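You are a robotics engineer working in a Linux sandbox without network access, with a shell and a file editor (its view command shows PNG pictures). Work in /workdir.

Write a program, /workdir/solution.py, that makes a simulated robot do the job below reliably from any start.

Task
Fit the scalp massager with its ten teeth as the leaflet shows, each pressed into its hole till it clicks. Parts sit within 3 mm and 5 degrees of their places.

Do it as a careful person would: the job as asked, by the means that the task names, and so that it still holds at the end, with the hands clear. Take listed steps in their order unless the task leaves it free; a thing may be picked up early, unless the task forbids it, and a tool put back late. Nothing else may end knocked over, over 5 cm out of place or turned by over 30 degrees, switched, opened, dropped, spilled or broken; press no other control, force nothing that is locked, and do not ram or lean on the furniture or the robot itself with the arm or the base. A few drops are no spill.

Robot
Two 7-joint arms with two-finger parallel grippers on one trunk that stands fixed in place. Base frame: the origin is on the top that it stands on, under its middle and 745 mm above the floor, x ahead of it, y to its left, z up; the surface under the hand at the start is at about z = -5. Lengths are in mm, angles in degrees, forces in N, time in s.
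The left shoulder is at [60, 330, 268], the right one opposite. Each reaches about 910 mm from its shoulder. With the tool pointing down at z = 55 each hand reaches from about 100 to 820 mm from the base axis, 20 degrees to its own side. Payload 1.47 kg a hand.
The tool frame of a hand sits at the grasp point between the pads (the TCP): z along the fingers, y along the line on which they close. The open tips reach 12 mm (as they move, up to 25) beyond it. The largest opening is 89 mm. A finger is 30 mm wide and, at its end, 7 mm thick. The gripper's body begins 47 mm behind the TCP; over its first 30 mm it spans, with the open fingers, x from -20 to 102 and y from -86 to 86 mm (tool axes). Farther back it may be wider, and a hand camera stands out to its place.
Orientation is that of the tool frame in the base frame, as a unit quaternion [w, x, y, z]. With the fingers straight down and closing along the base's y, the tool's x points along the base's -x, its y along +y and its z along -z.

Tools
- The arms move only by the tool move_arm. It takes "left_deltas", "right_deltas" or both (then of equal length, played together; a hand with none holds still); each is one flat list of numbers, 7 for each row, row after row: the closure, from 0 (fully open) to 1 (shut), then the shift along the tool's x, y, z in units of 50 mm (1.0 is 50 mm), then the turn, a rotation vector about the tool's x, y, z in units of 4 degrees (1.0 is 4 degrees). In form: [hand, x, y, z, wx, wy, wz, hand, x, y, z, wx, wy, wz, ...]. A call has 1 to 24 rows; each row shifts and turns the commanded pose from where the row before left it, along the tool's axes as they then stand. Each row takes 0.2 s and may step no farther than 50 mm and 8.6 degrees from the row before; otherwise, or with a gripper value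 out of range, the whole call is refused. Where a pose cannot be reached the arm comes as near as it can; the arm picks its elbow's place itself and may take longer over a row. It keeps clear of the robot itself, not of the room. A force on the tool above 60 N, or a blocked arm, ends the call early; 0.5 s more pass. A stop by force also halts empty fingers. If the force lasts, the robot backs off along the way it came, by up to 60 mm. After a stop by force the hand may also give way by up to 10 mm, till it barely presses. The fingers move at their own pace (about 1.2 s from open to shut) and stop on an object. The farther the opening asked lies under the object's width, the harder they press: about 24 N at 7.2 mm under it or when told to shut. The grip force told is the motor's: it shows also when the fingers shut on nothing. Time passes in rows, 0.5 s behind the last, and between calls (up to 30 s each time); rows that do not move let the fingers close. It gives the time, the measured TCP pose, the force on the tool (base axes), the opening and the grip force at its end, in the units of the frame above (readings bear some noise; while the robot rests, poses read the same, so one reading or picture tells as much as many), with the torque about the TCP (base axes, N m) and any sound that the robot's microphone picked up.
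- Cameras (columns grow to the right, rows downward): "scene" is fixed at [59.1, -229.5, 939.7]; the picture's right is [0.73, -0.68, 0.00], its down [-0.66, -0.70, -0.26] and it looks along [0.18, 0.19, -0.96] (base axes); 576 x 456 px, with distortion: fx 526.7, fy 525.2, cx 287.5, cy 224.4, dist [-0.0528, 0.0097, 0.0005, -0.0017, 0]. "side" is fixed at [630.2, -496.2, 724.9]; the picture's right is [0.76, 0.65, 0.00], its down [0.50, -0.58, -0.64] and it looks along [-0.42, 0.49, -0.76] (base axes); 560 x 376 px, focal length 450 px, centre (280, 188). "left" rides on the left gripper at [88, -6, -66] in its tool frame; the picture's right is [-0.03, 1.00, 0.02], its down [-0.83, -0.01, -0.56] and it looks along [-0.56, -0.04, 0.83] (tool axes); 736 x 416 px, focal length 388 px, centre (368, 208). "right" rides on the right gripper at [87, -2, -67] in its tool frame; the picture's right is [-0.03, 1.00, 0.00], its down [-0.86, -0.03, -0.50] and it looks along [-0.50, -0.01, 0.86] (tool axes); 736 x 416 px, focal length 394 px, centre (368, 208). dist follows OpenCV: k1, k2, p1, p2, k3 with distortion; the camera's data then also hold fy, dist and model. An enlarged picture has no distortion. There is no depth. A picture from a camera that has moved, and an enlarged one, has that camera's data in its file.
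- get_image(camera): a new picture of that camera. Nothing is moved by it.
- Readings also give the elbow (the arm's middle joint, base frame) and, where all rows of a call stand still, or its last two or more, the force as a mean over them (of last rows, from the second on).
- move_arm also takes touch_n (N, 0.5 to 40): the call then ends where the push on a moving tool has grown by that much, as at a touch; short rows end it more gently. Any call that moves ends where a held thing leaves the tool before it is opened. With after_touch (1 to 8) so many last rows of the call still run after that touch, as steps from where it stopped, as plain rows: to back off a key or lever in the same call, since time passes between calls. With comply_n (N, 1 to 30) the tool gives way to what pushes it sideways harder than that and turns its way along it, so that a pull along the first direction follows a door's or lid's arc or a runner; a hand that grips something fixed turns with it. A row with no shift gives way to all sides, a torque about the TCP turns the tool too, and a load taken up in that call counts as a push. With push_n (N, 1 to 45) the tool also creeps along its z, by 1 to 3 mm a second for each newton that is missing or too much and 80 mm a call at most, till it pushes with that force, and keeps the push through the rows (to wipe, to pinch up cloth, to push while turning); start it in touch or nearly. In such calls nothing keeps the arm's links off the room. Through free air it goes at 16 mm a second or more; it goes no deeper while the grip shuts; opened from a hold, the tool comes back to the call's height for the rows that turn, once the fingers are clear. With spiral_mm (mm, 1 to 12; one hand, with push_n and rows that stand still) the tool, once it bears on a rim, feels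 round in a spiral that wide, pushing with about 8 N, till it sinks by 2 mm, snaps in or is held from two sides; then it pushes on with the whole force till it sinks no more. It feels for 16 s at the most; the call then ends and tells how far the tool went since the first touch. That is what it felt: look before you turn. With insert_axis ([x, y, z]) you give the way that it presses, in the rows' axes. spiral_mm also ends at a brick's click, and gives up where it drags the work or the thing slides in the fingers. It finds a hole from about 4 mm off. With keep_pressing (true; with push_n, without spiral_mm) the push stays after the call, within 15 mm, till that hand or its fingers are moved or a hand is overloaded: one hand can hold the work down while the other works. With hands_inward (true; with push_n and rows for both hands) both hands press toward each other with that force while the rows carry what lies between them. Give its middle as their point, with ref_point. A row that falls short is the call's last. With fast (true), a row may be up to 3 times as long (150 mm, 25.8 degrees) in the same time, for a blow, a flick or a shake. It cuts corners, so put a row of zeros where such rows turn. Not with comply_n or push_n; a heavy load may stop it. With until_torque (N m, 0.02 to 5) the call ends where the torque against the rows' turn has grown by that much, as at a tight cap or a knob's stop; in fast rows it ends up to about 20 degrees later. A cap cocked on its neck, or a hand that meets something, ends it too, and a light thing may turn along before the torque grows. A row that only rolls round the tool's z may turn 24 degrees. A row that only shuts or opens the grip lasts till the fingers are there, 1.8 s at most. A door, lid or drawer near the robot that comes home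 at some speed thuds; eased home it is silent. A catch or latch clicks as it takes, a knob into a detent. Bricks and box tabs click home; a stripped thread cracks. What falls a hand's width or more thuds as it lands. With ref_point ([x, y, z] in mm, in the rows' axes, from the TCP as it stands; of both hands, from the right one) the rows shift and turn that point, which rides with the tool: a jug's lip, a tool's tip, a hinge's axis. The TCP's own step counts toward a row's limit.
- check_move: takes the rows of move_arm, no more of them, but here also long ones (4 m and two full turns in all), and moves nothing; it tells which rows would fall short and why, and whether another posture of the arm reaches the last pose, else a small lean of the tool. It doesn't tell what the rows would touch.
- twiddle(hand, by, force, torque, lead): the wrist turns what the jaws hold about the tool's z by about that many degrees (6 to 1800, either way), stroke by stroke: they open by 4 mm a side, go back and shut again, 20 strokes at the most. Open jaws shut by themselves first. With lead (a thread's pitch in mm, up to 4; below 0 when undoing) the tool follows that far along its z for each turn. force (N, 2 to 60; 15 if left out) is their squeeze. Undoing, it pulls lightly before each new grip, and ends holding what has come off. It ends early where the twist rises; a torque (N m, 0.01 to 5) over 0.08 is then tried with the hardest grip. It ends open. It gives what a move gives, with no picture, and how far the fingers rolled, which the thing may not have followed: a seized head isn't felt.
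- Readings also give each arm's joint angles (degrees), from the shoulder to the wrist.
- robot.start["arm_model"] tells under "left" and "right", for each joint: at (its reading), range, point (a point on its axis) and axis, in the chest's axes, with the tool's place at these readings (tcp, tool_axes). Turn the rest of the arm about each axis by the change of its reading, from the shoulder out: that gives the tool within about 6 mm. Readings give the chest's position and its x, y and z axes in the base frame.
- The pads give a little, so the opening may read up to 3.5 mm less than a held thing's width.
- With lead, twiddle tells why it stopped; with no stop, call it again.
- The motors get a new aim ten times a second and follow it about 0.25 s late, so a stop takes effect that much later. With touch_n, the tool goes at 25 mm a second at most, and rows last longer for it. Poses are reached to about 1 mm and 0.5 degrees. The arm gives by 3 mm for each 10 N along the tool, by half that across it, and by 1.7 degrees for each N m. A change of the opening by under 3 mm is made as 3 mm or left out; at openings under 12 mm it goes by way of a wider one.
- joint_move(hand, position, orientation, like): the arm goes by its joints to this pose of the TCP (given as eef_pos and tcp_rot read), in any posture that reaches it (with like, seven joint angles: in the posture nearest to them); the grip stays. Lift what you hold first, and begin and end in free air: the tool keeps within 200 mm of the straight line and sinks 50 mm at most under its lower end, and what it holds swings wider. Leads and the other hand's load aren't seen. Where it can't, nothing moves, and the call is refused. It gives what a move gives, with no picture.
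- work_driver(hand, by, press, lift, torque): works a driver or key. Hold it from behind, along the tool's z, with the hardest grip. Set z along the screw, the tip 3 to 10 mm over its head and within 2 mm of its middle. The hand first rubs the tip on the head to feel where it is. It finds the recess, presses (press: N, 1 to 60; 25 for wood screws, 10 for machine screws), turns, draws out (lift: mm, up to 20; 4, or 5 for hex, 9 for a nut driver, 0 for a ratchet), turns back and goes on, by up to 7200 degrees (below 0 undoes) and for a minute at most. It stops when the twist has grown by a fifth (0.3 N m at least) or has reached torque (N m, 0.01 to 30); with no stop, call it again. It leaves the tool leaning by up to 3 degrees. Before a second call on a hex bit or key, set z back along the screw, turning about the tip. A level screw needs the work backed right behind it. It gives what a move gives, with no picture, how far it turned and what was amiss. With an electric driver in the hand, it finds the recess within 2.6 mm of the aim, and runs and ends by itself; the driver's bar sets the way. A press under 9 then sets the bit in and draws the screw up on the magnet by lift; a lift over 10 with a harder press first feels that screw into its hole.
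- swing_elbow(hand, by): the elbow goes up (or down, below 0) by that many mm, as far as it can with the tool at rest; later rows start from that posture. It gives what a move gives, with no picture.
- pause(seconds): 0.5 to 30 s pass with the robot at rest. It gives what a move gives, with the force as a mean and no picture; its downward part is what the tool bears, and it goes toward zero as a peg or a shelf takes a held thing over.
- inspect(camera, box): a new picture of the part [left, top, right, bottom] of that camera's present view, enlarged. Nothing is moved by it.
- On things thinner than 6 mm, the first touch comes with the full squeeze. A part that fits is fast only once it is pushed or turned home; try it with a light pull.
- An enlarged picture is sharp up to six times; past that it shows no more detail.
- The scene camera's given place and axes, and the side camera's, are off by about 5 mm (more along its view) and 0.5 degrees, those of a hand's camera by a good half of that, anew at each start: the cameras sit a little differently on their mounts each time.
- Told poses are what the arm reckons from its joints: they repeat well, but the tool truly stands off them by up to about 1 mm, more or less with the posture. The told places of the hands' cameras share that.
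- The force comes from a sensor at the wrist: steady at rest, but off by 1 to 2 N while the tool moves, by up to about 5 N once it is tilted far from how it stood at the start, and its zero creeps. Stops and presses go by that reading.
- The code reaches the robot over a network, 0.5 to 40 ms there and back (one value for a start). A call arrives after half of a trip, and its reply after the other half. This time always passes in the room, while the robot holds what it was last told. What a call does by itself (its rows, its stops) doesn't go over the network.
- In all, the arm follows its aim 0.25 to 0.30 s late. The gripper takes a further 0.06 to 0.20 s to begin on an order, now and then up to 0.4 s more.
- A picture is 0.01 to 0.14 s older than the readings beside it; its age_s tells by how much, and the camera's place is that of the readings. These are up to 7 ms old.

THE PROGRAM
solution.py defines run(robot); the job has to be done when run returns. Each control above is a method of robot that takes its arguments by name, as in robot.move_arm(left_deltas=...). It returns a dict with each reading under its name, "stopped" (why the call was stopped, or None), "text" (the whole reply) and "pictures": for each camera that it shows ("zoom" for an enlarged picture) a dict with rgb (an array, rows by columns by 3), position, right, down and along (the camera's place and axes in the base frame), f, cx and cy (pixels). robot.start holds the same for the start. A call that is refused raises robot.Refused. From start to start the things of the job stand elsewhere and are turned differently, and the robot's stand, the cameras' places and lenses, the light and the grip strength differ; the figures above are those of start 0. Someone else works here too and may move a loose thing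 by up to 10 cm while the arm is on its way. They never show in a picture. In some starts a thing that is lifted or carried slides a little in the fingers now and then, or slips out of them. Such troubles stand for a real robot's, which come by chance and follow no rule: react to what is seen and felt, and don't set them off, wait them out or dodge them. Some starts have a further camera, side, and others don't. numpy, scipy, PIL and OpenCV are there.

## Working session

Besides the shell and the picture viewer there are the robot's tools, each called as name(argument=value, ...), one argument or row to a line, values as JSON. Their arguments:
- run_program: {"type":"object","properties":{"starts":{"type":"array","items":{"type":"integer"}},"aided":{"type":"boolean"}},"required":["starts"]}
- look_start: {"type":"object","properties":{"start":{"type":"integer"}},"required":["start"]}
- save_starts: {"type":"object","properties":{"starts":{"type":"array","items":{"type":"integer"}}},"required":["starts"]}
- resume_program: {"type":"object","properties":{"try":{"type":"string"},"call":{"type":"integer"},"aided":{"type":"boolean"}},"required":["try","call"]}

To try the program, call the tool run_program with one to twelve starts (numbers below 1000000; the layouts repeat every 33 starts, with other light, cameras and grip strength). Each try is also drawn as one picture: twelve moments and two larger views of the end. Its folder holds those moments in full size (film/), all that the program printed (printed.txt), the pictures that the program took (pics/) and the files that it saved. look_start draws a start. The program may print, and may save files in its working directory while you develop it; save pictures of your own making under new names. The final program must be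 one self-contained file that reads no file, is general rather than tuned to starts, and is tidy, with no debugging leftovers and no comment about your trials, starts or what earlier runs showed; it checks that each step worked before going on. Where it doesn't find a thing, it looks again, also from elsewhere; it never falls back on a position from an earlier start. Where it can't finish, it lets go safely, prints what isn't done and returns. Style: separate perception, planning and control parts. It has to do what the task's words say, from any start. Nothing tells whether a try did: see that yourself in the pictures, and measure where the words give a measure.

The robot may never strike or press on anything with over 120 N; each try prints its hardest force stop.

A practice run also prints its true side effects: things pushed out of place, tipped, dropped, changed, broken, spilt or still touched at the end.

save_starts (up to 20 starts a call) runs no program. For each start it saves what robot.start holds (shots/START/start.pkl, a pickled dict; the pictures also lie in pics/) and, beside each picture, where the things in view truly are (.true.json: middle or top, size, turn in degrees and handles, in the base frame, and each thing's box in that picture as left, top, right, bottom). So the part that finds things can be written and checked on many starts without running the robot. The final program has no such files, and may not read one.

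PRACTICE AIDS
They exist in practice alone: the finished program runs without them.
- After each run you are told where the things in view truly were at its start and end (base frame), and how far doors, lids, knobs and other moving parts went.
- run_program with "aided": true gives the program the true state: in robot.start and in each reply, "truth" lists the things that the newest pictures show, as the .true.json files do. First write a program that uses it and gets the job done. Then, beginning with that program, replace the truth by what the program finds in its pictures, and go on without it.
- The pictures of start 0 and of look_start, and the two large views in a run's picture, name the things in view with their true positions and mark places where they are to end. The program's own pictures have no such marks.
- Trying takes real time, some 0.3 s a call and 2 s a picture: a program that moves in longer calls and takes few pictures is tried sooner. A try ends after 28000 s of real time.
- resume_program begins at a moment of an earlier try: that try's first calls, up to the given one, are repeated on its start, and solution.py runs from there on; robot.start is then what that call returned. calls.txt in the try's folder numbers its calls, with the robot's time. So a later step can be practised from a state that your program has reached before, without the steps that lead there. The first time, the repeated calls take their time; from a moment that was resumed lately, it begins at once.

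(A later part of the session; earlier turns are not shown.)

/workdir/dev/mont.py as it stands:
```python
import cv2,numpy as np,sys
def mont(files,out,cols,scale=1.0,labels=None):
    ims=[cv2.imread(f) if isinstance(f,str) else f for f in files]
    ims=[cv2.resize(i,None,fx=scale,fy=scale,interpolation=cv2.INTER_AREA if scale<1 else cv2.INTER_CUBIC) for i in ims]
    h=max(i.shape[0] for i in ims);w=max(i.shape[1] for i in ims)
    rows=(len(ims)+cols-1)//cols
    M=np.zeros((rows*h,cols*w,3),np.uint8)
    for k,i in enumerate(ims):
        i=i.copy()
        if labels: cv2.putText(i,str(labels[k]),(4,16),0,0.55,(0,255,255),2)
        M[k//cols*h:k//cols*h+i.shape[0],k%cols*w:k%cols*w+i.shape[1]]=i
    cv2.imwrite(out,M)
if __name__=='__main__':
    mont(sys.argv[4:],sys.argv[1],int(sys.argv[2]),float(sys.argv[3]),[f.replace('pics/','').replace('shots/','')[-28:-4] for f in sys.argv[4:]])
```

```bash
cd /workdir; cat src/45_stray.py src/30_find.py; cat dev/tail.py
```

```text
# ======================================================================
# Perception: a dropped tooth, which may stand, lean or sit in a hole
# ======================================================================

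# Directions, in tints, in which each kind of tooth differs from the wood of a holder.
UNLIKE_WOOD = {"short": (-1.5, -1.5, 1.0), "medium": (1.0, -0.5, 0.0), "long": (0.0, 0.0, -0.35)}


def stray_likeness(view, scene, centre, kind):
    """For each pixel, how much it looks like a tooth of that kind which is not yet known."""
    size = view.pixels_per_mm(centre)
    colours = cv2.GaussianBlur(view.rgb, (0, 0), 0.6 * size) / view.white
    tint = np.stack(tints(colours), -1)
    background = cv2.medianBlur(np.uint8(40 * tint[..., 2]), 2 * int(22 * size) + 1) / 40
    likeness = tooth_likeness(kind, colours, background)
    for holder in scene.holders():
        wood = view.cover([holder.frame.out(solid) for solid in holder.body], 1) > 0
        if wood.any():
            likeness[wood] *= ramp((tint[wood] - np.median(tint[wood], 0)) @ UNLIKE_WOOD[kind], 0.08, 0.22)
    likeness[hidden(view, scene.teeth()) > 0] = 0.25
    return cv2.GaussianBlur(likeness, (0, 0), 1.5 * size)


def likeness_at(view, likeness, points):
    return cv2.remap(likeness, view.project(points).astype(np.float32), None, cv2.INTER_LINEAR,
                     borderValue=0.25)


def rod_scores(maps, rods, length):
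    """How well teeth, given as rows (middle, axis), match the likeness in all views."""
    middles, axes = rods[:, None, :3], unit(rods[:, None, 3:])
    inside = middles + np.linspace(PEG_LENGTH + 1 - length / 2, length / 2 - 3, 8)[:, None] * axes
    ends = middles + np.array([[-1], [1]]) * (length / 2 + 4) * axes
    total = 0.0
    for view, likeness in maps:
        side = 8.5 * unit(np.cross(axes, middles - view.camera.origin))
        total += sum(weight * likeness_at(view, likeness, points).mean(1) for weight, points in (
            (1.0, inside), (-0.4, inside + side), (-0.4, inside - side), (-0.3, ends)))
    return total / len(maps)


def spot_stray_teeth(maps, scene, centre, kind):
    """Rough guesses at a tooth: in any empty hole, or wherever the views agree on a rod."""
    length, random = TOOTH_LENGTH[kind] * scene.scale, np.random.default_rng(0)
    seats = [holder.seated(hole, kind) for holder in scene.holders()
             for hole in holder.holes if hole not in holder.filled]
    found = [np.r_[seat.middle, seat.frame.axis] for seat in seats]
    span = np.arange(-120, 121, 3)
    space = np.stack(grid(span + centre[0], span + centre[1], scene.table + np.arange(5, 66, 3)), -1)
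    evidence = sum(likeness_at(view, likeness - cv2.GaussianBlur(likeness, (0, 0), 8 * view.pixels_per_mm(centre)),
                               space.reshape(len(span), -1, 3)).ravel() for view, likeness in maps)
    for _ in range(3):
        seeds = space[np.argsort(-evidence)[:300]]
        axes = unit(random.normal(size=(80 * len(seeds), 3)))
        rods = np.c_[np.repeat(seeds, 80, 0) + axes * random.uniform(-0.4, 0.4, (len(axes), 1)) * length, axes]
        for spread in (1.0, 0.6, 0.3, 0.0):
            best = rods[np.argsort(-rod_scores(maps, rods, length))[:20]]
            rods = (best + spread * random.normal(size=(100, 1, 6)) * [3, 3, 3, 0.15, 0.15, 0.15]).reshape(-1, 6)
        middle, axis = rods[0, :3], unit(rods[0, 3:])
        found += [np.r_[middle, axis], np.r_[middle, -axis]]
        evidence[np.linalg.norm(space - middle, axis=1) < length / 2] = 0
    return [Tooth(kind, Frame.along(rod[:3] - rod[3:] * length / 2, rod[3:], scene.scale))
            for rod, score in zip(found, rod_scores(maps, np.array(found), length)) if score > 0.25]


def fit_stray_tooth(view, scene, tooth, slack):
    """Fit a tooth across the line of sight, less what is inside or behind the holders."""
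    centres = tooth.balls()[:, :3]
    back = unit(view.camera.origin - tooth.middle)
    rays = centres[:, None] + np.arange(0, 45, 3)[:, None] * back
    behind = np.any([box_distance(frame.into(rays), box).min(1) < 0 for frame, box in scene.blocks()], 0)
    mask = view.cover([centre + rings([(-4, 4), (0, 6), (4, 4)]) for centre in centres[behind]])
    side = unit(np.cross(tooth.frame.axis, back))
    free = np.vstack([freedoms([slack * side, 1.5 * slack * np.cross(side, back)]),
                      pivots(tooth, tooth.middle, [2 * slack * np.cross(side, tooth.frame.axis), 1.5 * slack * side])])
    return fit_tooth(view, tooth, free, hidden(view, scene.teeth()) | mask)


def triangulate(views, points, weights):
    """The place nearest to the rays from the cameras through the points."""
    rays = [unit(point - view.camera.origin) for view, point in zip(views, points)]
    across = [weight * (1.002 * np.eye(3) - np.outer(ray, ray)) for ray, weight in zip(rays, weights)]
    return np.linalg.solve(sum(across), sum(a @ point for a, point in zip(across, points)))


def locate_stray_tooth(views, scene, centre, kind):
    """The unknown tooth of that kind whose outline shows best in all views, or None."""
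    maps = [(view, stray_likeness(view, scene, centre, kind)) for view in views]
    best, best_support = None, 0.5
    for tooth in spot_stray_teeth(maps, scene, centre, kind):
        for slack in (2.5, 1.0, 0.5):
            fits = [fit_stray_tooth(view, scene, tooth, slack) for view in views]
            weights = [fit.support ** 4 * fit.count + 1e-3 for fit in fits]
            tip, top = (triangulate(views, [fit.frame.out(height * UP) for fit in fits], weights)
                        for height in (0, TOOTH_LENGTH[kind]))
            axis = unit(top - tip)
            tooth = Tooth(kind, Frame.along((tip + top - axis * tooth.length) / 2, axis, scene.scale))
        support = (sum(fit.support * fit.count for fit in fits) / (sum(fit.count for fit in fits) + 20)
                   - abs(np.linalg.norm(top - tip) - tooth.length) / 20)
        note("   guess", tooth.middle, bearing(axis), axis[2], support, [fit.support for fit in fits], [fit.count for fit in fits], rod_scores(maps, np.r_[tooth.middle, axis][None], tooth.length))
        if support > best_support and rod_scores(maps, np.r_[tooth.middle, axis][None], tooth.length) > 0.25:
            best, best_support = tooth, support
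    return best


# ======================================================================
# Perception: finding things by their colour and shape
# ======================================================================

def tints(colours):
    """Log ratios red to green and green to blue, and log brightness."""
    log = np.log(colours + 6.0)
    return log[..., 0] - log[..., 1], log[..., 1] - log[..., 2], log.mean(-1)


def ramp(value, zero, one):
    return np.clip((value - zero) / (one - zero), 0, 1).astype(np.float32)


def white_balance(view):
    """The camera's colour cast, from the commonest tint: that of the grey table."""
    log = np.log(cv2.blur(view.rgb, (5, 5))[::6, ::6][view.blocked[::6, ::6] == 0] + 1.0)
    log = log[log.mean(1) >= np.percentile(log.mean(1), 15)]
    tint = log - log.mean(1, keepdims=True)
    mode = np.median(tint, 0)
    for width in (0.1, 0.06, 0.04, 0.04):
        mode = np.average(tint, 0, np.exp(-np.sum((tint - mode) ** 2, 1) / width ** 2) + 1e-12)
    return np.exp(mode)


def woodiness(colours):
    red, yellow, _ = tints(colours)
    return ramp(red + yellow, 0.2, 0.45) * ramp(yellow, 0.05, 0.16) * ramp(red, -0.02, 0.08)


def greenness(colours):
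    red, yellow, _ = tints(colours)
    return ramp(red, -0.14, -0.3) * ramp(yellow, -0.3, -0.15)


class TopView:
    """A picture redrawn on a level plane; rows run along y and columns along x."""

    def __init__(self, view, centre, half, step):
        span = np.arange(-half, half + step / 2, step)
        self.step = step
        self.points = np.stack([*np.meshgrid(span, span), np.zeros((len(span),) * 2)], -1) + centre
        self.pixels = view.project(self.points)
        self.seen = view.sees(self.pixels)
        self.colours = view.sample(self.pixels, min(0.4 * step * view.pixels_per_mm(centre), 3))

    def stencil(self, yaw, box, inner=None):
        """Averaging kernel for a rectangle turned by yaw, less any inner ones."""
        low, high = np.array(box)[:, :2]
        radius = int(np.hypot(*np.maximum(-low, high)) / self.step) + 1
        span = np.arange(-radius, radius + 1) * self.step
        local = np.stack(np.meshgrid(span, span), -1) @ rotation(UP * yaw)[:2, :2]
        kernel = np.all((local >= low) & (local <= high), -1)
        for low, high in inner or ():
            kernel &= ~np.all((local >= low[:2]) & (local <= high[:2]), -1)
        return (kernel / max(kernel.sum(), 1)).astype(np.float32)

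    def mean(self, values, yaw, box, inner=None):
        return cv2.filter2D(values.astype(np.float32), -1, self.stencil(yaw, box, inner),
                            borderType=cv2.BORDER_CONSTANT)

    def peaks(self, score_at, yaws, count, apart):
        """The best (score, point, yaw) of a score map that depends on the yaw."""
        scores = np.array([score_at(yaw) for yaw in yaws])
        best, found = scores.max(0), []
        for _ in range(count):
            row, column = np.unravel_index(best.argmax(), best.shape)
            point = self.points[row, column]
            found.append((float(best[row, column]), point, yaws[scores[:, row, column].argmax()]))
            best[np.linalg.norm(self.points - point, axis=-1) < apart] = -9
        return found


def leaflet_solids(scene):
    return [scene.leaflet.out(corners(LEAFLET_BOX))] if scene.leaflet else []


def spot_massager(view, scene, centre, half, step):
    """Score and rough frame of the best paddle of wood, on green if possible."""
    height = scene.table + (MASSAGER_HEIGHT + MAT_HEIGHT) * scene.scale
    top = TopView(view, [centre[0], centre[1], height - 7], half, step)
    wood, green = woodiness(top.colours) * top.seen, greenness(top.colours) * top.seen
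    head, handle, around, *clear = scene.scale * np.array([
        ((-100, -22), (12, 22)), ((20, -11), (100, 11)), ((-120, -44), (120, 44)),
        ((-110, -28), (26, 28)), ((26, -17), (110, 17))])

    def score_at(yaw):
        return (0.35 * top.mean(wood - green, yaw, head) + 0.25 * top.mean(wood - green, yaw, handle)
                + top.mean(0.4 * green - 0.8 * wood, yaw, around, clear))

    score, point, yaw = top.peaks(score_at, np.arange(-180, 180, 4), 1, 0)[0]
    return score, Frame.flat(point[0], point[1], height, yaw, scene.scale)


def spot_mat(view, scene):
    """(frame, box) of the green mat, or None."""
    height = scene.table + MAT_HEIGHT * scene.scale
    top = TopView(view, [*scene.massager.frame.origin[:2], height], 240, 1.0)
    green = cv2.morphologyEx(np.uint8((greenness(top.colours) > 0.5) & top.seen),
                             cv2.MORPH_OPEN, np.ones((7, 7)))
    _, labels, stats, _ = cv2.connectedComponentsWithStats(green)
    green = (labels > 0) & (stats[labels, cv2.CC_STAT_AREA] > 1200)
    if green.sum() < 6000:
        return None
    (x, y), (length, width), yaw = cv2.minAreaRect(top.points[green][:, :2].astype(np.float32))
    return Frame.flat(x, y, height, yaw), ((-length / 2, -width / 2, -5), (length / 2, width / 2, 0))


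def spot_racks(view, scene, centre, half, step):
    """Rough frames of rack-sized wooden blocks, the clearest first."""
    height = scene.table + RACK_HEIGHT * scene.scale
    top = TopView(view, [centre[0], centre[1], height - 8], half, step)
    known = view.cover(leaflet_solids(scene) + scene.massager.corners())
    wood = woodiness(top.colours) * view.sees(top.pixels, known | view.blocked)
    inside, edge, around = (scene.scale * np.array([(-62 - d, -37 - d), (62 + d, 37 + d)])
                            for d in (0, 6, 20))
    found = top.peaks(lambda yaw: top.mean(wood, yaw, inside) - top.mean(wood, yaw, around, [edge]),
                      np.arange(0, 180, 4), 2, 100)
    return [Frame.flat(point[0], point[1], height, yaw, scene.scale)
            for score, point, yaw in found if score > 0.4]


def spot_leaflet(views, scene):
    """Score and frame of the leaflet, from the pattern of its brown figures."""
    marks = (LEAFLET_FIGURES[:, None] + [(-22, 3, 0), (0, 0, 0), (22, -4, 0)]).reshape(-1, 3)
    blank = (LEAFLET_FIGURES[:, None] + [(-20, -28, 0), (15, -32, 0), (36, 30, 0)]).reshape(-1, 3)
    lean = rotation([LEAFLET_SLOPE, 0, 0])
    pattern = np.vstack([marks, blank]) @ lean.T
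    maps = []
    for view in views:
        red, yellow, _ = tints(cv2.blur(view.rgb, (3, 3)) / view.white)
        maps.append(ramp(red + yellow, 0.12, 0.4) * ramp(red, -0.02, 0.08) * (view.blocked == 0))

    def scores(states, blur):
        turned = pattern @ np.swapaxes(rotation(states[:, 2:3] * UP), 1, 2)
        points = turned * states[:, 3, None, None] + np.c_[
            states[:, :2], np.full(len(states), scene.table)][:, None]
        total = np.zeros(len(states))
        for view, brown in zip(views, maps):
            pixels = view.project(points)
            size = view.focal[0] / np.linalg.norm(points.mean((0, 1)) - view.camera.origin)
            value = cv2.remap(cv2.GaussianBlur(brown, (0, 0), blur * size),
                              pixels.astype(np.float32), None, cv2.INTER_LINEAR)
            figures = value.reshape(len(states), 2, -1, 3).mean(-1)
            total += np.sqrt(np.maximum(figures[:, 0] - figures[:, 1], 0)).mean(1)
        return total

    paddle = scene.massager.frame
    x, y, yaw = grid(np.arange(-300, 301, 14), np.arange(-300, 301, 14), np.arange(-60, 61, 6))
    facing = paddle.yaw if wrap(paddle.yaw) < 0 else paddle.yaw - 180
    states = np.c_[x + paddle.origin[0], y + paddle.origin[1], yaw + facing, np.ones(len(x))]
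    states = states[np.sum(np.c_[x, y] * heading(yaw + facing + 90)[:, :2], 1) > 30]
    noise = np.random.default_rng(0).normal(size=(100, 1, 4)) * [7, 7, 2.5, 0.03]
    for blur, spread in ((8, 1.0), (6, 0.7), (5, 0.4), (5, 0.2)):
        best = states[np.argsort(-scores(states, blur))[:20]]
        states = (best + spread * noise).reshape(-1, 4)
        states[:, 3] = np.clip(states[:, 3], 0.9, 1.1)
    score = scores(states, 5)
    x, y, yaw, scale = states[score.argmax()]
    return float(score.max()), Frame.flat(x, y, scene.table, yaw, scale).carry(Frame([0, 0, 0], lean))




# DEV
import time as _time, pickle as _pickle, traceback as _tb
_LOG = open("log.txt", "w") if __name__ != "sol" else None
_N = [0]
def _fmt(v):
    if isinstance(v, np.ndarray) and v.ndim == 0: v = float(v)
    if isinstance(v, (np.ndarray, list, tuple)): return "[" + " ".join(_fmt(x) for x in v) + "]"
    if isinstance(v, (float, np.floating)): return "%.1f" % v if abs(v) > 1.2 else "%.3g" % round(v, 3)
    return str(v)
def note(*a):
    print("#%d" % _N[0], *[_fmt(x) for x in a], file=_LOG, flush=True)
_print = print
def print(*a, **k):
    if "file" not in k and _LOG: _print("#%d !!" % _N[0], *a, file=_LOG, flush=True)
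    if "file" in k: _print(*a, **k)
    elif len(_SAID) < 4 and a not in _SAID: _SAID.append(a); _print(str(a[0])[:140])
_SAID = []
class _Spy:
    def __init__(s, r): s._r = r; s.start = r.start; s.Refused = r.Refused; s.calls = [("start", {}, {k: v for k, v in r.start.items() if k != "pictures"})]
    def __getattr__(s, n):
        def f(**k):
            if _N[0] > 2200 or _time.time() - _T0 > 3000: raise SystemExit("DEV limit")
            r = getattr(s._r, n)(**k); _N[0] += 1
            s.calls.append((n, k, {a: b for a, b in r.items() if a != "pictures"}))
            if n == "check_move" and "short" in r["text"]: note("  check", r["text"][:150])
            if r.get("heard"): note("  heard", r["heard"])
            if r.get("stopped") and "as much as was asked" not in r["stopped"]: note("  stopped", r["stopped"])
            return r
        return f
_view = Rig.view
_VIEWS = {}
def _spyview(self, camera, picture, whole):
    v = _view(self, camera, picture, whole)
    if _LOG:
        _VIEWS[_N[0], camera] = _pickle.dumps(dict(pic={k: x for k, x in picture.items() if k != "rgb"}, origin=v.camera.origin, white=v.white, tool=v.tool and (v.tool.origin, v.tool.axes), opening=camera in HANDS and self.opening(camera)))
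        cv2.imwrite("v%03d_%s.png" % (_N[0], camera), picture["rgb"][..., ::-1])
    return v
Rig.view = _spyview
_T0 = _time.time()
def dump(scene):
    F = lambda f: f and (f.origin, f.axes, f.scale)
    _pickle.dump(dict(table=scene.table, scale=scene.scale, work=F(scene.work), leaflet=F(scene.leaflet), mat=scene.mat and (F(scene.mat[0]), scene.mat[1]), holders=[(F(h.frame), h.filled) for h in scene.holders()], loose=[(t.kind, F(t.frame)) for t in scene.loose]), open("scene%d.pkl" % _N[0], "wb"))
    return ""
_DROPS = DROPS_HERE
if _DROPS < 0:
    def _work(self):
        self.survey(); rng = np.random.default_rng(int(_time.time() * 1000) % 2**31); sc, rig = self.scene, self.rig
        todo = [(k, h) for k, hs in LEAFLET_STEPS for h in hs]; n = int(rng.integers(2, 6))
        for k, h in todo[:n]: self.fit(k, h)
        for k, h in todo[n:]:
            try:
                self.take(k, h); hand = self.load.pick.hand; here = self.carried()[0].middle
                u = rng.choice([0, 1, 1, rng.random()]); p = here * (1 - u) + sc.massager.mouth(h) * u + rng.normal(0, 9, 3)
                p[2] = sc.table + (rng.uniform(78, 100) if u else rng.uniform(26, 70))
                yaws = self.planner.YAWS
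                if not self.reach(self.planner.options(hand, rig.joints(hand), upright_poses(self.load.held, p, yaws), 0 * yaws)): note("no way")
                p = self.carried()[0].middle; rig.set_opening(hand, 16); self.load = None; note("DROP", k, p); self.rise(hand, 30)
                self.overview(p); views = []
                for _ in range(3):
                    hand = self.aim(np.r_[p[:2], sc.table + 25], 230, 28, unlike=views); rig.set_opening(hand, 89); views.append(rig.picture(hand))
                note("stray", k, p, dump(sc))
            except Setback as e: note("skip", e); self.load = None
    Job.work = _work
if _DROPS > 0:
    _init, _play, _J, _left = Job.__init__, Rig.play, [], [_DROPS]
    def _init2(self, robot): _init(self, robot); _J.append(self); _J.append(np.random.default_rng(int(_time.time() * 1000) % 2**31))
    def _play2(self, hand, rows, **o):
        job, rng = _J
        if job.held(hand) and _left[0] and self.closure[hand] > 0.99 and self.opening(hand) > 5 and len(job.clicked) >= (_DROPS - _left[0]) * 10 / _DROPS and rng.random() < (0.45 if len(rows) > 8 and not o else 0.2):
            k = int(rng.integers(0, len(rows))); _left[0] -= 1
            stop = _play(self, hand, rows[:k + 1], **o)
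            note("DROP", job.carried()[0].kind, job.carried()[0].middle)
            self.set_opening(hand, self.opening(hand) + 5); self.set_opening(hand, 0)
            return "the held thing left the tool"
        return _play(self, hand, rows, **o)
    Job.__init__, Rig.play = _init2, _play2
_run = run
def run(robot):
    spy = _Spy(robot); t = _time.time()
    try: _run(spy)
    except (Exception, SystemExit) as e: note(_tb.format_exc()); _print('CRASH', repr(e)[:200])
    finally:
        note("real", _time.time() - t, "cpu", _time.process_time())
        _pickle.dump((spy.calls, _VIEWS), open("calls.pkl", "wb"))
```

```bash
cd /workdir; cat src/10_models.py src/20_view.py
```

```text
# ======================================================================
# Models of the things (at their nominal size) and of the hand
# ======================================================================

# A tooth's frame sits at the tip of its peg, with z toward its round top.
TOOTH_LENGTH = {"short": 39.0, "medium": 47.0, "long": 55.0}
TOOTH_RADIUS = 5.0
TOOTH_TAPER = 1.2
PEG_LENGTH = 9.0
FREE_DEPTH = 6.5        # a peg slides in about this far before it has to be pressed

# The massager's frame sits in the middle of its top, with x toward the handle.
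# The rows are named as in the leaflet's figures, where the handle is on the right.
MASSAGER_HEIGHT = 16.0
MAT_HEIGHT = 4.0
LEAFLET_STEPS = [
    ("short", [("far", 3), ("near", 3)]),
    ("medium", [("far", 2), ("far", 4)]),
    ("medium", [("near", 2), ("near", 4)]),
    ("long", [("far", 1), ("far", 5)]),
    ("long", [("near", 1), ("near", 5)]),
]

# A rack's frame sits in the middle of its top, with x along its long side.
RACK_HEIGHT = 19.0

# The leaflet's frame sits in the middle of its lower edge, with y up the page.
LEAFLET_SLOPE = 60.0
LEAFLET_BOX = ((-212, 0, -170), (212, 305, 0))
LEAFLET_FIGURES = np.array([(-155, 188, 0), (-45, 168, 0), (54, 163, 0), (163, 175, 0),
                            (-155, 44, 0), (-53, 47, 0), (50, 62, 0), (146, 63, 0)], float)

FINGER_HALF_WIDTH = 15.7
FINGER_THICKNESS = 7.0
FULL_OPENING = 89.0
PICK_OPENING = 24.0
RELEASE_OPENING = 14.5
PAD_GIVE = 0.7


def tooth_solids(kind):
    top = TOOTH_LENGTH[kind]
    return [rings([(0, 2.0), (1.5, 3.5), (PEG_LENGTH, 3.5)]),
            rings([(PEG_LENGTH, 5.23), (top - 2.8, 4.55), (top - 1.6, 4.3), (top - 0.7, 3.65),
                   (top - 0.2, 2.9), (top, 2.0)])]


def massager_solids():
    """Head and handle: slabs with rounded edges."""
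    head = [(-105.2, 12.5), (-104.7, 16), (-103.2, 19.2), (-101, 21.7), (-98, 23.7), (-95, 24.7),
            (-92, 25), (6, 25), (10, 24.5), (14, 23), (30, 14.2), (37, 12.5)]
    handle = [(30, 12.2), (85, 15.3), (92, 14.3), (99, 11), (103.5, 6.5), (105.2, 2)]
    solids = []
    for half in (head, handle):
        ring = np.array(half + [(x, -y) for x, y in half[::-1]], float)
        way = unit(np.roll(ring, -1, 0) - ring) + unit(ring - np.roll(ring, 1, 0))
        inward = unit(way)[:, ::-1] * [1, -1]
        levels = [(0, 4), (-0.3, 2.5), (-1.2, 1.2), (-2.5, 0.3), (-4, 0), (-12, 0), (-13.5, 0.3),
                  (-14.8, 1.2), (-16, 4)]
        solids.append(np.vstack([np.c_[ring + inset * inward, np.full(len(ring), z)]
                                 for z, inset in levels]))
    return solids


def tip_reach(opening):
    """How far the finger tips stand beyond the TCP; they swing on 55 mm links."""
    sideways = opening / 2 - 8.9
    return math.sqrt(55.0 ** 2 - sideways ** 2) - 30.1


def hand_boxes(opening):
    """Boxes round the hand in the tool frame; the first four are the fingers."""
    tip, half, wide = tip_reach(opening), opening / 2, FINGER_HALF_WIDTH
    boxes = []
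    for thick, low, high in ((FINGER_THICKNESS, tip - 18, tip), (12.5, tip - 50, tip - 18)):
        boxes += [((-wide, half, low), (wide, half + thick, high)),
                  ((-wide, -half - thick, low), (wide, -half, high))]
    knuckle, body = half + 36, 51 + 0.4 * opening
    return np.array(boxes + [
        ((-20, -knuckle, -50), (20, knuckle, tip - 47)), ((-20, -body, -105), (20, body, -47)),
        ((-39, -52, -150), (39, 52, -68)), ((-45, -45, -200), (45, 45, -150)),
        ((70, -22, -92), (106, 22, -47)), ((35, -12, -112), (90, 12, -66))])


@dataclass(eq=False)
class Tooth:
    kind: str
    frame: Frame

    @property
    def length(self):
        return TOOTH_LENGTH[self.kind] * self.frame.scale

    def below_top(self, depth):
        return self.frame.origin + (self.length - depth) * self.frame.axis

    @property
    def middle(self):
        return self.below_top(self.length / 2)

    @property
    def flat(self):
        return abs(self.frame.axis[2]) < 0.1

    @property
    def erect(self):
        return self.frame.axis[2] > 0.98

    def solids(self):
        return [self.frame.out(solid) for solid in tooth_solids(self.kind)]

    def balls(self):
        """The tooth as a chain of spheres (x, y, z, radius)."""
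        top = TOOTH_LENGTH[self.kind]
        height = np.linspace(3.5, top - 3.8, 12)
        radius = np.interp(height, [8, 12, top], [3.5, 5.2, 4.6]) * self.frame.scale
        return np.c_[self.frame.out(height[:, None] * UP), radius]


@dataclass(eq=False)
class Holder:
    """The massager or a rack: a block with holes, some of which hold a tooth."""
    frame: Frame
    filled: dict = field(default_factory=dict)
    holes, bore, boxes, body = {}, 0.0, [], []

    def mouth(self, hole):
        return self.frame.out(self.holes[hole])

    def seated(self, hole, kind=None):
        """The tooth that stands, or would stand, in a hole."""
        seat = self.frame.carry(Frame(self.holes[hole] - PEG_LENGTH * UP))
        return Tooth(kind or self.filled[hole], seat)

    def teeth(self):
        return [self.seated(hole) for hole in self.filled]

    def corners(self):
        return [self.frame.out(corners(box)) for box in self.boxes]


class Massager(Holder):
    holes = {(row, i + 1): np.array([first + 19.0 * i, y, 0.0])
             for row, first, y in (("far", -79.1, 12.5), ("near", -88.6, -12.5)) for i in range(5)}
    bore = 3.68
    boxes = [((-105, -25, -16), (25, 25, 0)), ((25, -16, -16), (106, 16, 0))]
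    body = massager_solids()


class Rack(Holder):
    holes = dict(enumerate(np.array([(-48, 20, 0), (0, 20, 0), (48, 20, 0), (-24, -20, 0), (24, -20, 0)])))
    bore = 4.15
    boxes = [((-61.8, -35.8, -13), (61.8, 35.8, 0)), ((-65, -40, -18), (65, 40, -13))]
    body = [corners(box) for box in boxes]


@dataclass
class Scene:
    """What is known of the things on the table."""
    table: float = -5.0
    scale: float = 1.0
    work: Frame = None      # where the massager lay at first
    massager: Holder = None
    mat: tuple = None
    leaflet: Frame = None
    racks: list = field(default_factory=list)
    loose: list = field(default_factory=list)

    def holders(self):
        return ([self.massager] if self.massager else []) + self.racks

    def teeth(self, without=None):
        teeth = self.loose + [tooth for holder in self.holders() for tooth in holder.teeth()]
        return [t for t in teeth
                if without is None or np.linalg.norm(t.middle - without.middle) > 6]

    def blocks(self):
        """(frame, box) of all that a tooth may lie on."""
        blocks = [(holder.frame, box) for holder in self.holders() for box in holder.boxes]
        return blocks + ([self.mat] if self.mat else [])

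    def ground(self, point):
        """Height of the surface under a point."""
        height = self.table
        for frame, (low, high) in self.blocks():
            local = frame.into(point)
            if np.all(local[:2] > low[:2]) and np.all(local[:2] < high[:2]):
                height = max(height, frame.out(high)[2])
        return height

    def lying(self, kind, middle, yaw):
        """A tooth that lies flat on what is under that point, with its top toward the yaw."""
        axis = heading(yaw, -TOOTH_TAPER)
        middle = np.r_[middle[:2], self.ground(middle) + TOOTH_RADIUS * self.scale]
        return Tooth(kind, Frame.along(middle - axis * TOOTH_LENGTH[kind] * self.scale / 2, axis, self.scale))

# ======================================================================
# Perception: pictures and outline fitting
# ======================================================================

class View:
    """One picture with its camera."""

    def __init__(self, picture):
        self.rgb = np.asarray(picture["rgb"], np.float32)
        self.size = np.array(self.rgb.shape[1::-1])
        self.camera = Frame(picture["position"], np.column_stack(
            [picture["right"], picture["down"], picture["along"]]))
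        self.focal = np.array([picture["f"], picture.get("fy") or picture["f"]], float)
        self.centre = np.array([picture["cx"], picture["cy"]], float) - 0.5
        self.distortion = picture.get("dist")
        self.blocked = np.zeros(self.rgb.shape[:2], np.uint8)
        self.white = np.ones(3)
        self.tool = None

    def project(self, points):
        p = self.camera.into(points)
        depth = np.maximum(p[..., 2], 1.0)
        x, y = p[..., 0] / depth, p[..., 1] / depth
        if self.distortion is not None:
            k1, k2, p1, p2, k3 = self.distortion
            r = np.minimum(x * x + y * y, 2.0)
            g = 1 + r * (k1 + r * (k2 + r * k3))
            x, y = (x * g + 2 * p1 * x * y + p2 * (r + 2 * x * x),
                    y * g + p1 * (r + 2 * y * y) + 2 * p2 * x * y)
        return np.clip(np.stack([x, y], -1) * self.focal + self.centre, -2e4, 2e4)

    def pixels_per_mm(self, point):
        return self.focal[0] / max(self.camera.into(point)[2], 1.0)

    def cover(self, solids, margin=0):
        """Mask of the pixels that convex solids (point sets) take up."""
        mask = np.zeros_like(self.blocked)
        for solid in solids:
            if self.camera.into(solid)[:, 2].max() > 20:
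                hull = cv2.convexHull(np.round(self.project(solid)).astype(np.int32))
                cv2.fillConvexPoly(mask, hull, 1)
                if margin:
                    cv2.polylines(mask, [hull], True, 1, 2 * int(math.ceil(margin)))
        return mask

    def sees(self, pixels, mask=None):
        """Which pixel positions lie in the picture and are not masked."""
        mask = self.blocked if mask is None else mask
        index = np.round(pixels).astype(int)
        inside = np.all((index >= 2) & (index < self.size - 2), -1)
        index = np.clip(index, 0, self.size - 1)
        return inside & (mask[index[..., 1], index[..., 0]] == 0)

    def sample(self, pixels, blur=0.0):
        """White-balanced colours at a two-dimensional array of pixel positions."""
        rgb = cv2.GaussianBlur(self.rgb, (0, 0), blur) if blur > 0.3 else self.rgb
        colours = cv2.remap(rgb, pixels.astype(np.float32), None, cv2.INTER_LINEAR,
                            borderMode=cv2.BORDER_REPLICATE)
        return colours / self.white.astype(np.float32)


@dataclass
class Contour:
    """Points of a model's outline in one view, in the model's own frame.

    The tangents run clockwise in the picture; contrast is the colour direction
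    in which the inside differs from the outside, or zero if that is unknown.
    """
    view: View
    points: np.ndarray
    tangents: np.ndarray
    contrast: np.ndarray
    mask: np.ndarray

    def part(self, chosen):
        return replace(self, points=self.points[chosen], tangents=self.tangents[chosen])


def silhouette(view, frame, solids, spacing, contrast, mask):
    """The outline of a union of convex solids, sampled every spacing mm."""
    hulls = []
    for solid in solids:
        pixels = view.project(frame.out(solid)).astype(np.float32)
        order = cv2.convexHull(pixels, returnPoints=False).ravel()
        order = np.append(order, order[0])
        hulls.append((solid[order], pixels[order]))
    step = max(spacing * view.pixels_per_mm(frame.origin), 2.0)
    points, tangents = [], []
    for solid, pixels in hulls:
        length = np.append(0, np.cumsum(np.linalg.norm(np.diff(pixels, axis=0), axis=1)))
        at = np.arange(step / 2, length[-1], max(step, length[-1] / 400))
        side = np.searchsorted(length, at) - 1
        share = (at - length[side]) / (length[side + 1] - length[side])
        tangent = solid[side + 1] - solid[side]
        point = solid[side] + share[:, None] * tangent
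        seen = view.project(frame.out(point))
        keep = view.sees(seen, mask)
        for _, other in hulls:
            if other is not pixels:
                keep &= np.array([cv2.pointPolygonTest(other, tuple(p), True) < -1.5
                                  for p in seen], bool)
        points.append(point[keep])
        tangents.append(unit(tangent[keep]))
    return Contour(view, np.vstack(points), np.vstack(tangents), contrast, mask)


def edges_across(contour, pixels, normals, reach):
    """Offsets (px) and strengths (0 to 1) of the clearest edges on each normal."""
    offsets = np.arange(-reach, reach + 1.0)
    line = pixels[:, None] + offsets[None, :, None] * normals[:, None]
    beside = normals[:, None, ::-1] * [1, -1]
    strips = np.array([contour.view.sample(line + k * beside) for k in (-2, -1, 0, 1, 2)])
    colour = ndimage.gaussian_filter1d(strips.mean(0), 1.1, axis=1)
    slope = np.gradient(colour, axis=1)
    slant = ndimage.gaussian_filter1d(strips[3:].mean(0) - strips[:2].mean(0), 1.1, axis=1) / 3
    steep = np.linalg.norm(slope @ EDGE_COLOURS, axis=-1)
    clear = (steep - 0.7 * np.linalg.norm(slant @ EDGE_COLOURS, axis=-1)) / (colour.mean(-1) + 25)
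    clear = np.maximum(clear, 0) ** 2
    strength = clear / (clear + FAINT_EDGE ** 2)
    strength *= np.where(slope @ contour.contrast > 0, 0.25, 1.0)
    strength *= contour.view.sees(line, contour.mask)
    before, here, after = steep[:, :-2], steep[:, 1:-1], steep[:, 2:]
    strength = strength[:, 1:-1] * ((here > before) & (here >= after))
    where = offsets[1:-1] + np.clip(
        0.5 * (after - before) / np.maximum(2 * here - before - after, 1e-6), -1, 1)
    best = np.argsort(-strength, axis=1)[:, :6]
    return np.take_along_axis(where, best, 1), np.take_along_axis(strength, best, 1)


@dataclass
class Fit:
    frame: Frame
    support: float      # share of the visible outline that lies on a clear edge
    parts: list         # the same for each contour
    count: int          # number of outline points in sight


def fit_outline(outline, guess, free, starts=150):
    """Move a model within its freedoms until its outline lies on picture edges.

    outline(frame) gives the model's contours. The first round tries many
    starting points on a linearised model; the later ones polish the best.
    """
    state = np.zeros(len(free))
    fit = Fit(guess, 0.0, [], 0)
    for spread, tries in ((1.0, starts), (0.2, starts // 5 + 1), (0.0, 1)):
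        frame = guess.moved(state @ free)
        nudged = [guess.moved((state + 0.01 * e) @ free) for e in np.eye(len(free))]
        slopes, places, strengths, widths, owner = [], [], [], [], []
        contours = outline(frame)
        for index, c in enumerate(contours):
            if len(c.points) == 0:
                continue
            pixels = c.view.project(frame.out(c.points))
            ahead = c.view.project(frame.out(c.points + 0.05 * c.tangents))
            normals = unit(ahead - pixels)[:, ::-1] * [1, -1]
            slope = np.stack([np.sum((c.view.project(f.out(c.points)) - pixels) * normals, 1)
                              for f in nudged], 1) / 0.01
            reach = int(min(7 + 2.2 * spread * np.linalg.norm(slope, axis=1).max(), 160))
            place, strength = edges_across(c, pixels, normals, reach)
            slopes.append(slope)
            places.append(place)
            strengths.append(strength)
            widths += [0.7 + 0.08 * c.view.pixels_per_mm(frame.origin)] * len(pixels)
            owner += [index] * len(pixels)
        if len(owner) < 6:
            return Fit(guess, 0.0, [0.0] * len(contours), len(owner))
        slope, place, strength = np.vstack(slopes), np.vstack(places), np.vstack(strengths)
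        width, owner = np.array(widths), np.array(owner)
        steps = spread * np.random.default_rng(0).normal(size=(tries, len(free)))
        steps[0] = 0
        loose = spread * np.linalg.norm(slope, axis=1)
        for slack in (0.3, 0.2, 0.12, 0.06, 0.03, 0.0, 0.0, 0.0):
            sigma = width + slack * loose
            miss = (place - (steps @ slope.T)[..., None]) / sigma[:, None]
            match = strength * np.exp(-0.5 * miss ** 2)
            nearest = match.argmax(-1)
            match = match.max(-1)
            weighted = (0.2 * match / sigma ** 2)[:, None, :] * slope.T
            target = place[np.arange(len(place)), nearest]
            steps = np.linalg.solve(weighted @ slope + np.eye(len(free)),
                                    weighted @ target[..., None] - state[:, None])[..., 0]
        best = np.argmax(match.mean(1) - 0.004 * np.sum((state + steps) ** 2, 1))
        state = state + steps[best]
        parts = [float(match[best][owner == i].mean()) if np.any(owner == i) else 0.0
                 for i in range(len(contours))]
        fit = Fit(guess.moved(state @ free), float(match[best].mean()), parts, len(owner))
    return fit
```

```bash
cd /workdir; cat src/40_measure.py; cat dev/rl.py
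```

```text
# ======================================================================
# Perception: measuring things
# ======================================================================

TOOTH_CONTRAST = {"short": ANY_COLOUR, "medium": REDDER + 0.3 * DARKER, "long": DARKER}
LEVEL = np.eye(3)[:2]


def fit_fingers(view):
    """Where the wide open fingers seem to be; any offset is the camera's own."""
    edges = np.array([((-14.3, 44.4, -2), (-14.3, 44.4, 8)), ((-11, 44.4, 10.95), (10, 44.4, 10.95)),
                      ((15, 47.2, 11), (15, 50.6, 11)), ((15.95, 51.4, 9), (15.95, 51.4, -4))])
    edges = np.vstack([edges, edges[:, ::-1] * [1, -1, 1]])
    points = np.vstack([np.linspace(a, b, 10) for a, b in edges])
    tangents = np.repeat(unit(edges[:, 1] - edges[:, 0]), 10, 0)
    contour = Contour(view, points, tangents, DARKER, np.zeros_like(view.blocked))
    return fit_outline(lambda frame: [contour], view.tool, freedoms(3 * np.eye(3)))


def hidden(view, teeth):
    """Mask of what the hand and these teeth hide."""
    mask = view.blocked
    for tooth in teeth:
        mask = mask | view.cover(tooth.solids(), min(0.8 * view.pixels_per_mm(tooth.middle), 20))
    return mask


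def fit_holder(views, holder, free, others=(), holes=True, starts=150):
    """Fit the massager or a rack by its outline, its empty holes and its teeth."""
    empty = [rings([(0, holder.bore)], at) for hole, at in holder.holes.items()
             if holes and hole not in holder.filled]
    standing = [tooth_solids(kind)[1] + holder.holes[hole] - PEG_LENGTH * UP
                for hole, kind in holder.filled.items()]

    def outline(frame):
        teeth = replace(holder, frame=frame).teeth()
        contours = []
        for view in views:
            mask = hidden(view, teeth + list(others))
            contours.append(silhouette(view, frame, holder.body, 3.0, REDDER, mask))
            if empty:
                contours.append(silhouette(view, frame, empty, 0.7, DARKER, mask))
            if standing:
                contours.append(silhouette(view, frame, standing, 2.5, ANY_COLOUR,
                                           hidden(view, others)))
        return contours

    return fit_outline(outline, holder.frame, free, starts)


def fit_tooth(view, tooth, free, mask):
    solids, contrast = tooth_solids(tooth.kind), TOOTH_CONTRAST[tooth.kind]
    return fit_outline(lambda frame: [silhouette(view, frame, solids, 0.6, contrast, mask)], tooth.frame, free)


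def pivots(tooth, point, turns):
    """Freedoms that turn a tooth about a point other than its tip."""
    return np.array([[*np.cross(np.radians(turn), tooth.frame.origin - point), *turn, 0]
                     for turn in turns])


def fit_lying_tooth(view, tooth, slack, others=()):
    """Fit a tooth that lies flat, trying its peg at either end."""
    flipped = Tooth(tooth.kind, Frame.along(tooth.below_top(0), tooth.frame.axis * [-1, -1, 1],
                                            tooth.frame.scale))
    flipped.frame.origin[2] = tooth.frame.origin[2]
    fits = []
    for guess in (tooth, flipped):
        free = np.vstack([freedoms([*slack * LEVEL, 0.4 * UP]),
                          pivots(guess, guess.middle, [2.5 * slack * UP])])
        fits.append(fit_tooth(view, guess, free, hidden(view, others)))
    return max(fits, key=lambda fit: fit.support)


def fit_held_tooth(view, held, pinch):
    """Fit a tooth between the pads; its ends tell if it has slid or swung about the pinch."""
    y, pinch, solids = view.tool.axes[:, 1], view.tool.out(pinch), tooth_solids(held.kind)

    def outline(frame):
        whole = silhouette(view, frame, solids, 0.3, ANY_COLOUR, view.blocked)
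        peg, top = whole.points[:, 2] < PEG_LENGTH + 1, whole.points[:, 2] > TOOTH_LENGTH[held.kind] - 3
        sides = ~peg & ~top & (np.arange(len(peg)) % 8 == 0)
        return [whole.part(peg), whole.part(top), whole.part(sides)]

    best, best_score = None, 0.0
    for swing, slack in [(0, 0.7)] + [(swing, 2.7) for swing in (0, -8, 8, -17, 17, -28, 28, -42, 42)]:
        trust = 1 / (0.87 + 0.18 * slack + abs(swing) / 40)
        if best_score > 0.85 * trust:
            break
        swung = Frame(pinch, rotation(swing * y)).carry(Frame(-pinch)).carry(view.tool)
        guess = Tooth(held.kind, swung.carry(held.frame))
        across = np.cross(guess.frame.axis, y)
        free = np.vstack([freedoms([slack * guess.frame.axis, 0.4 * across, 0.4 * y]),
                          pivots(guess, pinch, [0.7 * slack ** 2 * y, 0.5 * across])])
        fit = fit_outline(outline, guess.frame, free, 200)
        score = trust * (fit.parts[0] + 0.1) * (fit.parts[1] + 0.2)
        if score > best_score:
            best, best_score = fit, score
    return best


def median_tints(view, points):
    pixels = view.project(points)
    pixels = pixels[view.sees(pixels)]
    return np.median(np.array(tints(view.sample(pixels[None])[0])), 1) if len(pixels) > 4 else None


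def top_support(view, tooth, mask):
    """How well the outline of a tooth's round top shows where it should."""
    body = tooth_solids(tooth.kind)[1:]

    def outline(frame):
        whole = silhouette(view, frame, body, 0.4, ANY_COLOUR, mask)
        return [whole.part(whole.points[:, 2] > TOOTH_LENGTH[tooth.kind] - 2.7)]

    return fit_outline(outline, tooth.frame, freedoms(0.7 * LEVEL), 20).support


def read_hole(view, holder, hole):
    """Evidence, by shape and colour, for what a hole holds: a kind of tooth or None."""
    at, frame = holder.holes[hole], holder.frame
    rim = [rings([(0, holder.bore)], at)]
    evidence = {kind: top_support(view, holder.seated(hole, kind), view.blocked) for kind in TOOTH_LENGTH}
    evidence[None] = fit_outline(lambda f: [silhouette(view, f, rim, 0.5, DARKER, view.blocked)],
                                 frame, freedoms(0.7 * LEVEL), 20).support
    wood = median_tints(view, frame.out(np.vstack([rings([(0, 9)], h) for h in holder.holes.values()])))
    above = median_tints(view, frame.out(rings([(z, 1.5) for z in range(12, 27, 2)], at)))
    if wood is not None and above is not None:
        red, _, light = above - wood
        redness, darkness = ramp(red, 0.12, 0.3), ramp(light, -0.4, -0.75)
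        evidence["medium"] += 0.5 * redness
        evidence["long"] += 0.5 * (1 - redness) * darkness
        for kind in ("short", None):
            evidence[kind] += 0.3 * (1 - redness) * (1 - darkness)
    return evidence


def identify_rack(view, guess, scene, others=()):
    """The rack near a rough frame, with its teeth; None if it does not show clearly."""
    rack = Rack(guess)
    frame = fit_holder([view], rack, freedoms(4 * LEVEL, [4 * UP]), others, holes=False).frame
    choices = []
    for turn in (0, 180):
        rack.frame = Frame.flat(*frame.origin, frame.yaw + turn, scene.scale)
        readings = [read_hole(view, rack, slot) for slot in rack.holes]
        choices.append(([max(reading.values()) for reading in readings], rack.frame,
                        [max(reading, key=reading.get) for reading in readings]))
    evidence, rack.frame, kinds = max(choices, key=lambda choice: sum(choice[0]))
    rack.filled = {slot: kind for slot, kind in enumerate(kinds) if kind and evidence[slot] > 0.6}
    fit = fit_holder([view], rack, freedoms(1.5 * LEVEL, [1.5 * UP]), others)
    rack.frame = fit.frame
    note("rack", fit.frame.origin, kinds, fit.parts, evidence, [sum(c[0]) for c in choices])
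    return rack if np.median(evidence) > 0.75 and fit.support > 0.4 else None


def tooth_likeness(kind, colours, table_light):
    red, yellow, light = tints(colours)
    if kind == "medium":
        return ramp(red, 0.25, 0.45) * ramp(red - yellow, 0.05, 0.25)
    if kind == "long":
        return ramp(light - table_light, -0.45, -0.8) * ramp(red, -0.25, -0.1) * ramp(red, 0.55, 0.4)
    return (ramp(red + yellow, 0.1, 0.24) * ramp(yellow, 0.03, 0.1) * ramp(red, 0.38, 0.26)
            * ramp(light - table_light, -0.6, -0.3))


def spot_loose_teeth(view, scene, centre, kind, hiding):
    """Rough places of teeth of one kind that lie about, the likeliest first."""
    radius = TOOTH_RADIUS * scene.scale
    half = TOOTH_LENGTH[kind] * scene.scale / 2
    top = TopView(view, [centre[0], centre[1], scene.table + radius], 300, 1.25)
    known = hiding + leaflet_solids(scene) + [s for tooth in scene.teeth() for s in tooth.solids()]
    if kind == "short":
        known += [solid for rack in scene.racks for solid in rack.corners()]
        known += [scene.massager.frame.out(solid) for solid in massager_solids()]
    free = view.sees(top.pixels, view.cover(known, 1) | view.blocked)
    light = np.uint8(40 * tints(top.colours)[2])
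    likeness = tooth_likeness(kind, top.colours, cv2.medianBlur(light, 41) / 40) * free
    around = [((-half, 8), (half, 13)), ((-half, -13), (half, -8)),
              ((half + 3, -4), (half + 10, 4)), ((-half - 10, -4), (-half - 3, 4))]

    def score_at(yaw):
        outside = [top.mean(likeness, yaw, box) for box in around]
        return (top.mean(likeness, yaw, ((1 - half, -3.8), (half - 1, 3.8)))
                - 0.5 * np.max(outside, 0) - 0.5 * np.mean(outside, 0))

    teeth = []
    for score, point, yaw in top.peaks(score_at, np.arange(0, 180, 7.5), 4, 12):
        sight = view.camera.origin - point
        for rise in scene.scale * np.array([MASSAGER_HEIGHT + MAT_HEIGHT, RACK_HEIGHT, MAT_HEIGHT, 0]):
            middle = point + sight * rise / sight[2]
            if scene.ground(middle) > scene.table + rise - 2:
                break
        if score > 0.3:
            axis = heading(yaw, -1.2)
            note("candidate", kind, score, middle, yaw)
            teeth.append(Tooth(kind, Frame.along(middle - half * axis, axis, scene.scale)))
    return teeth


from off import *
class Run:
    def __init__(s,name):
        r,st=name.split('_'); s.d='/workdir/runs/%03d_start%s'%(int(r),st)
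        s.calls,s.views=pickle.load(open(s.d+'/calls.pkl','rb'))
    def view(s,n,cam=None):
        (n,cam),=[k for k in s.views if k[0]==n and cam in (None,k[1])]
        m=pickle.loads(s.views[n,cam]); pic=dict(m['pic'],rgb=cv2.imread('%s/v%03d_%s.png'%(s.d,n,cam))[...,::-1].copy())
        v=View(pic); v.camera=Frame(m['origin'],v.camera.axes); v.white=m['white']; v.name=cam
        if m['tool']:
            v.tool=Frame(*m['tool']); v.opening=m['opening']
            v.blocked=v.cover([v.tool.out(corners(b)) for b in hand_boxes(m['opening'])[:4]],2)
        return v
    def tool(s,n,hand):
        while hand+'_eef_pos' not in s.calls[n][2]: n-=1
        r=s.calls[n][2]; w,x,y,z=r[hand+'_tcp_rot']
        return Frame(r[hand+'_eef_pos'],Rotation.from_quat([x,y,z,w]).as_matrix())
    def scene(s,n):
        d=pickle.load(open(s.d+'/scene%d.pkl'%n,'rb')); F=lambda f:f and Frame(*f); H=d['holders']
        sc=Scene(d['table'],d['scale'],F(d['work']),Massager(F(H[0][0]),H[0][1]),d['mat'] and (F(d['mat'][0]),d['mat'][1]),F(d['leaflet']),[Rack(F(f),x) for f,x in H[1:]],[Tooth(k,F(f)) for k,f in d['loose']])
        st=s.calls[0][2]
        return sc,Planner({h:Arm(h,st['arm_model'][h],np.array(st['chest position'])) for h in HANDS},sc)
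    def truth(s,n,name='tooth'):
        return [t for t in s.calls[n][2].get('truth') or [] if name in t['name'] and 'rack' not in t['name'].replace(name,'',name!='tooth')]
def overlay(v,solids_cols,gamma=0.7):
    im=np.uint8(255*(v.rgb[...,::-1]/255)**gamma).copy()
    for solids,col in solids_cols:
        for so in solids:
            cv2.polylines(im,[cv2.convexHull(np.int32(v.project(so)*16))],True,col,1,cv2.LINE_AA,4)
    return im
from mont import mont
```

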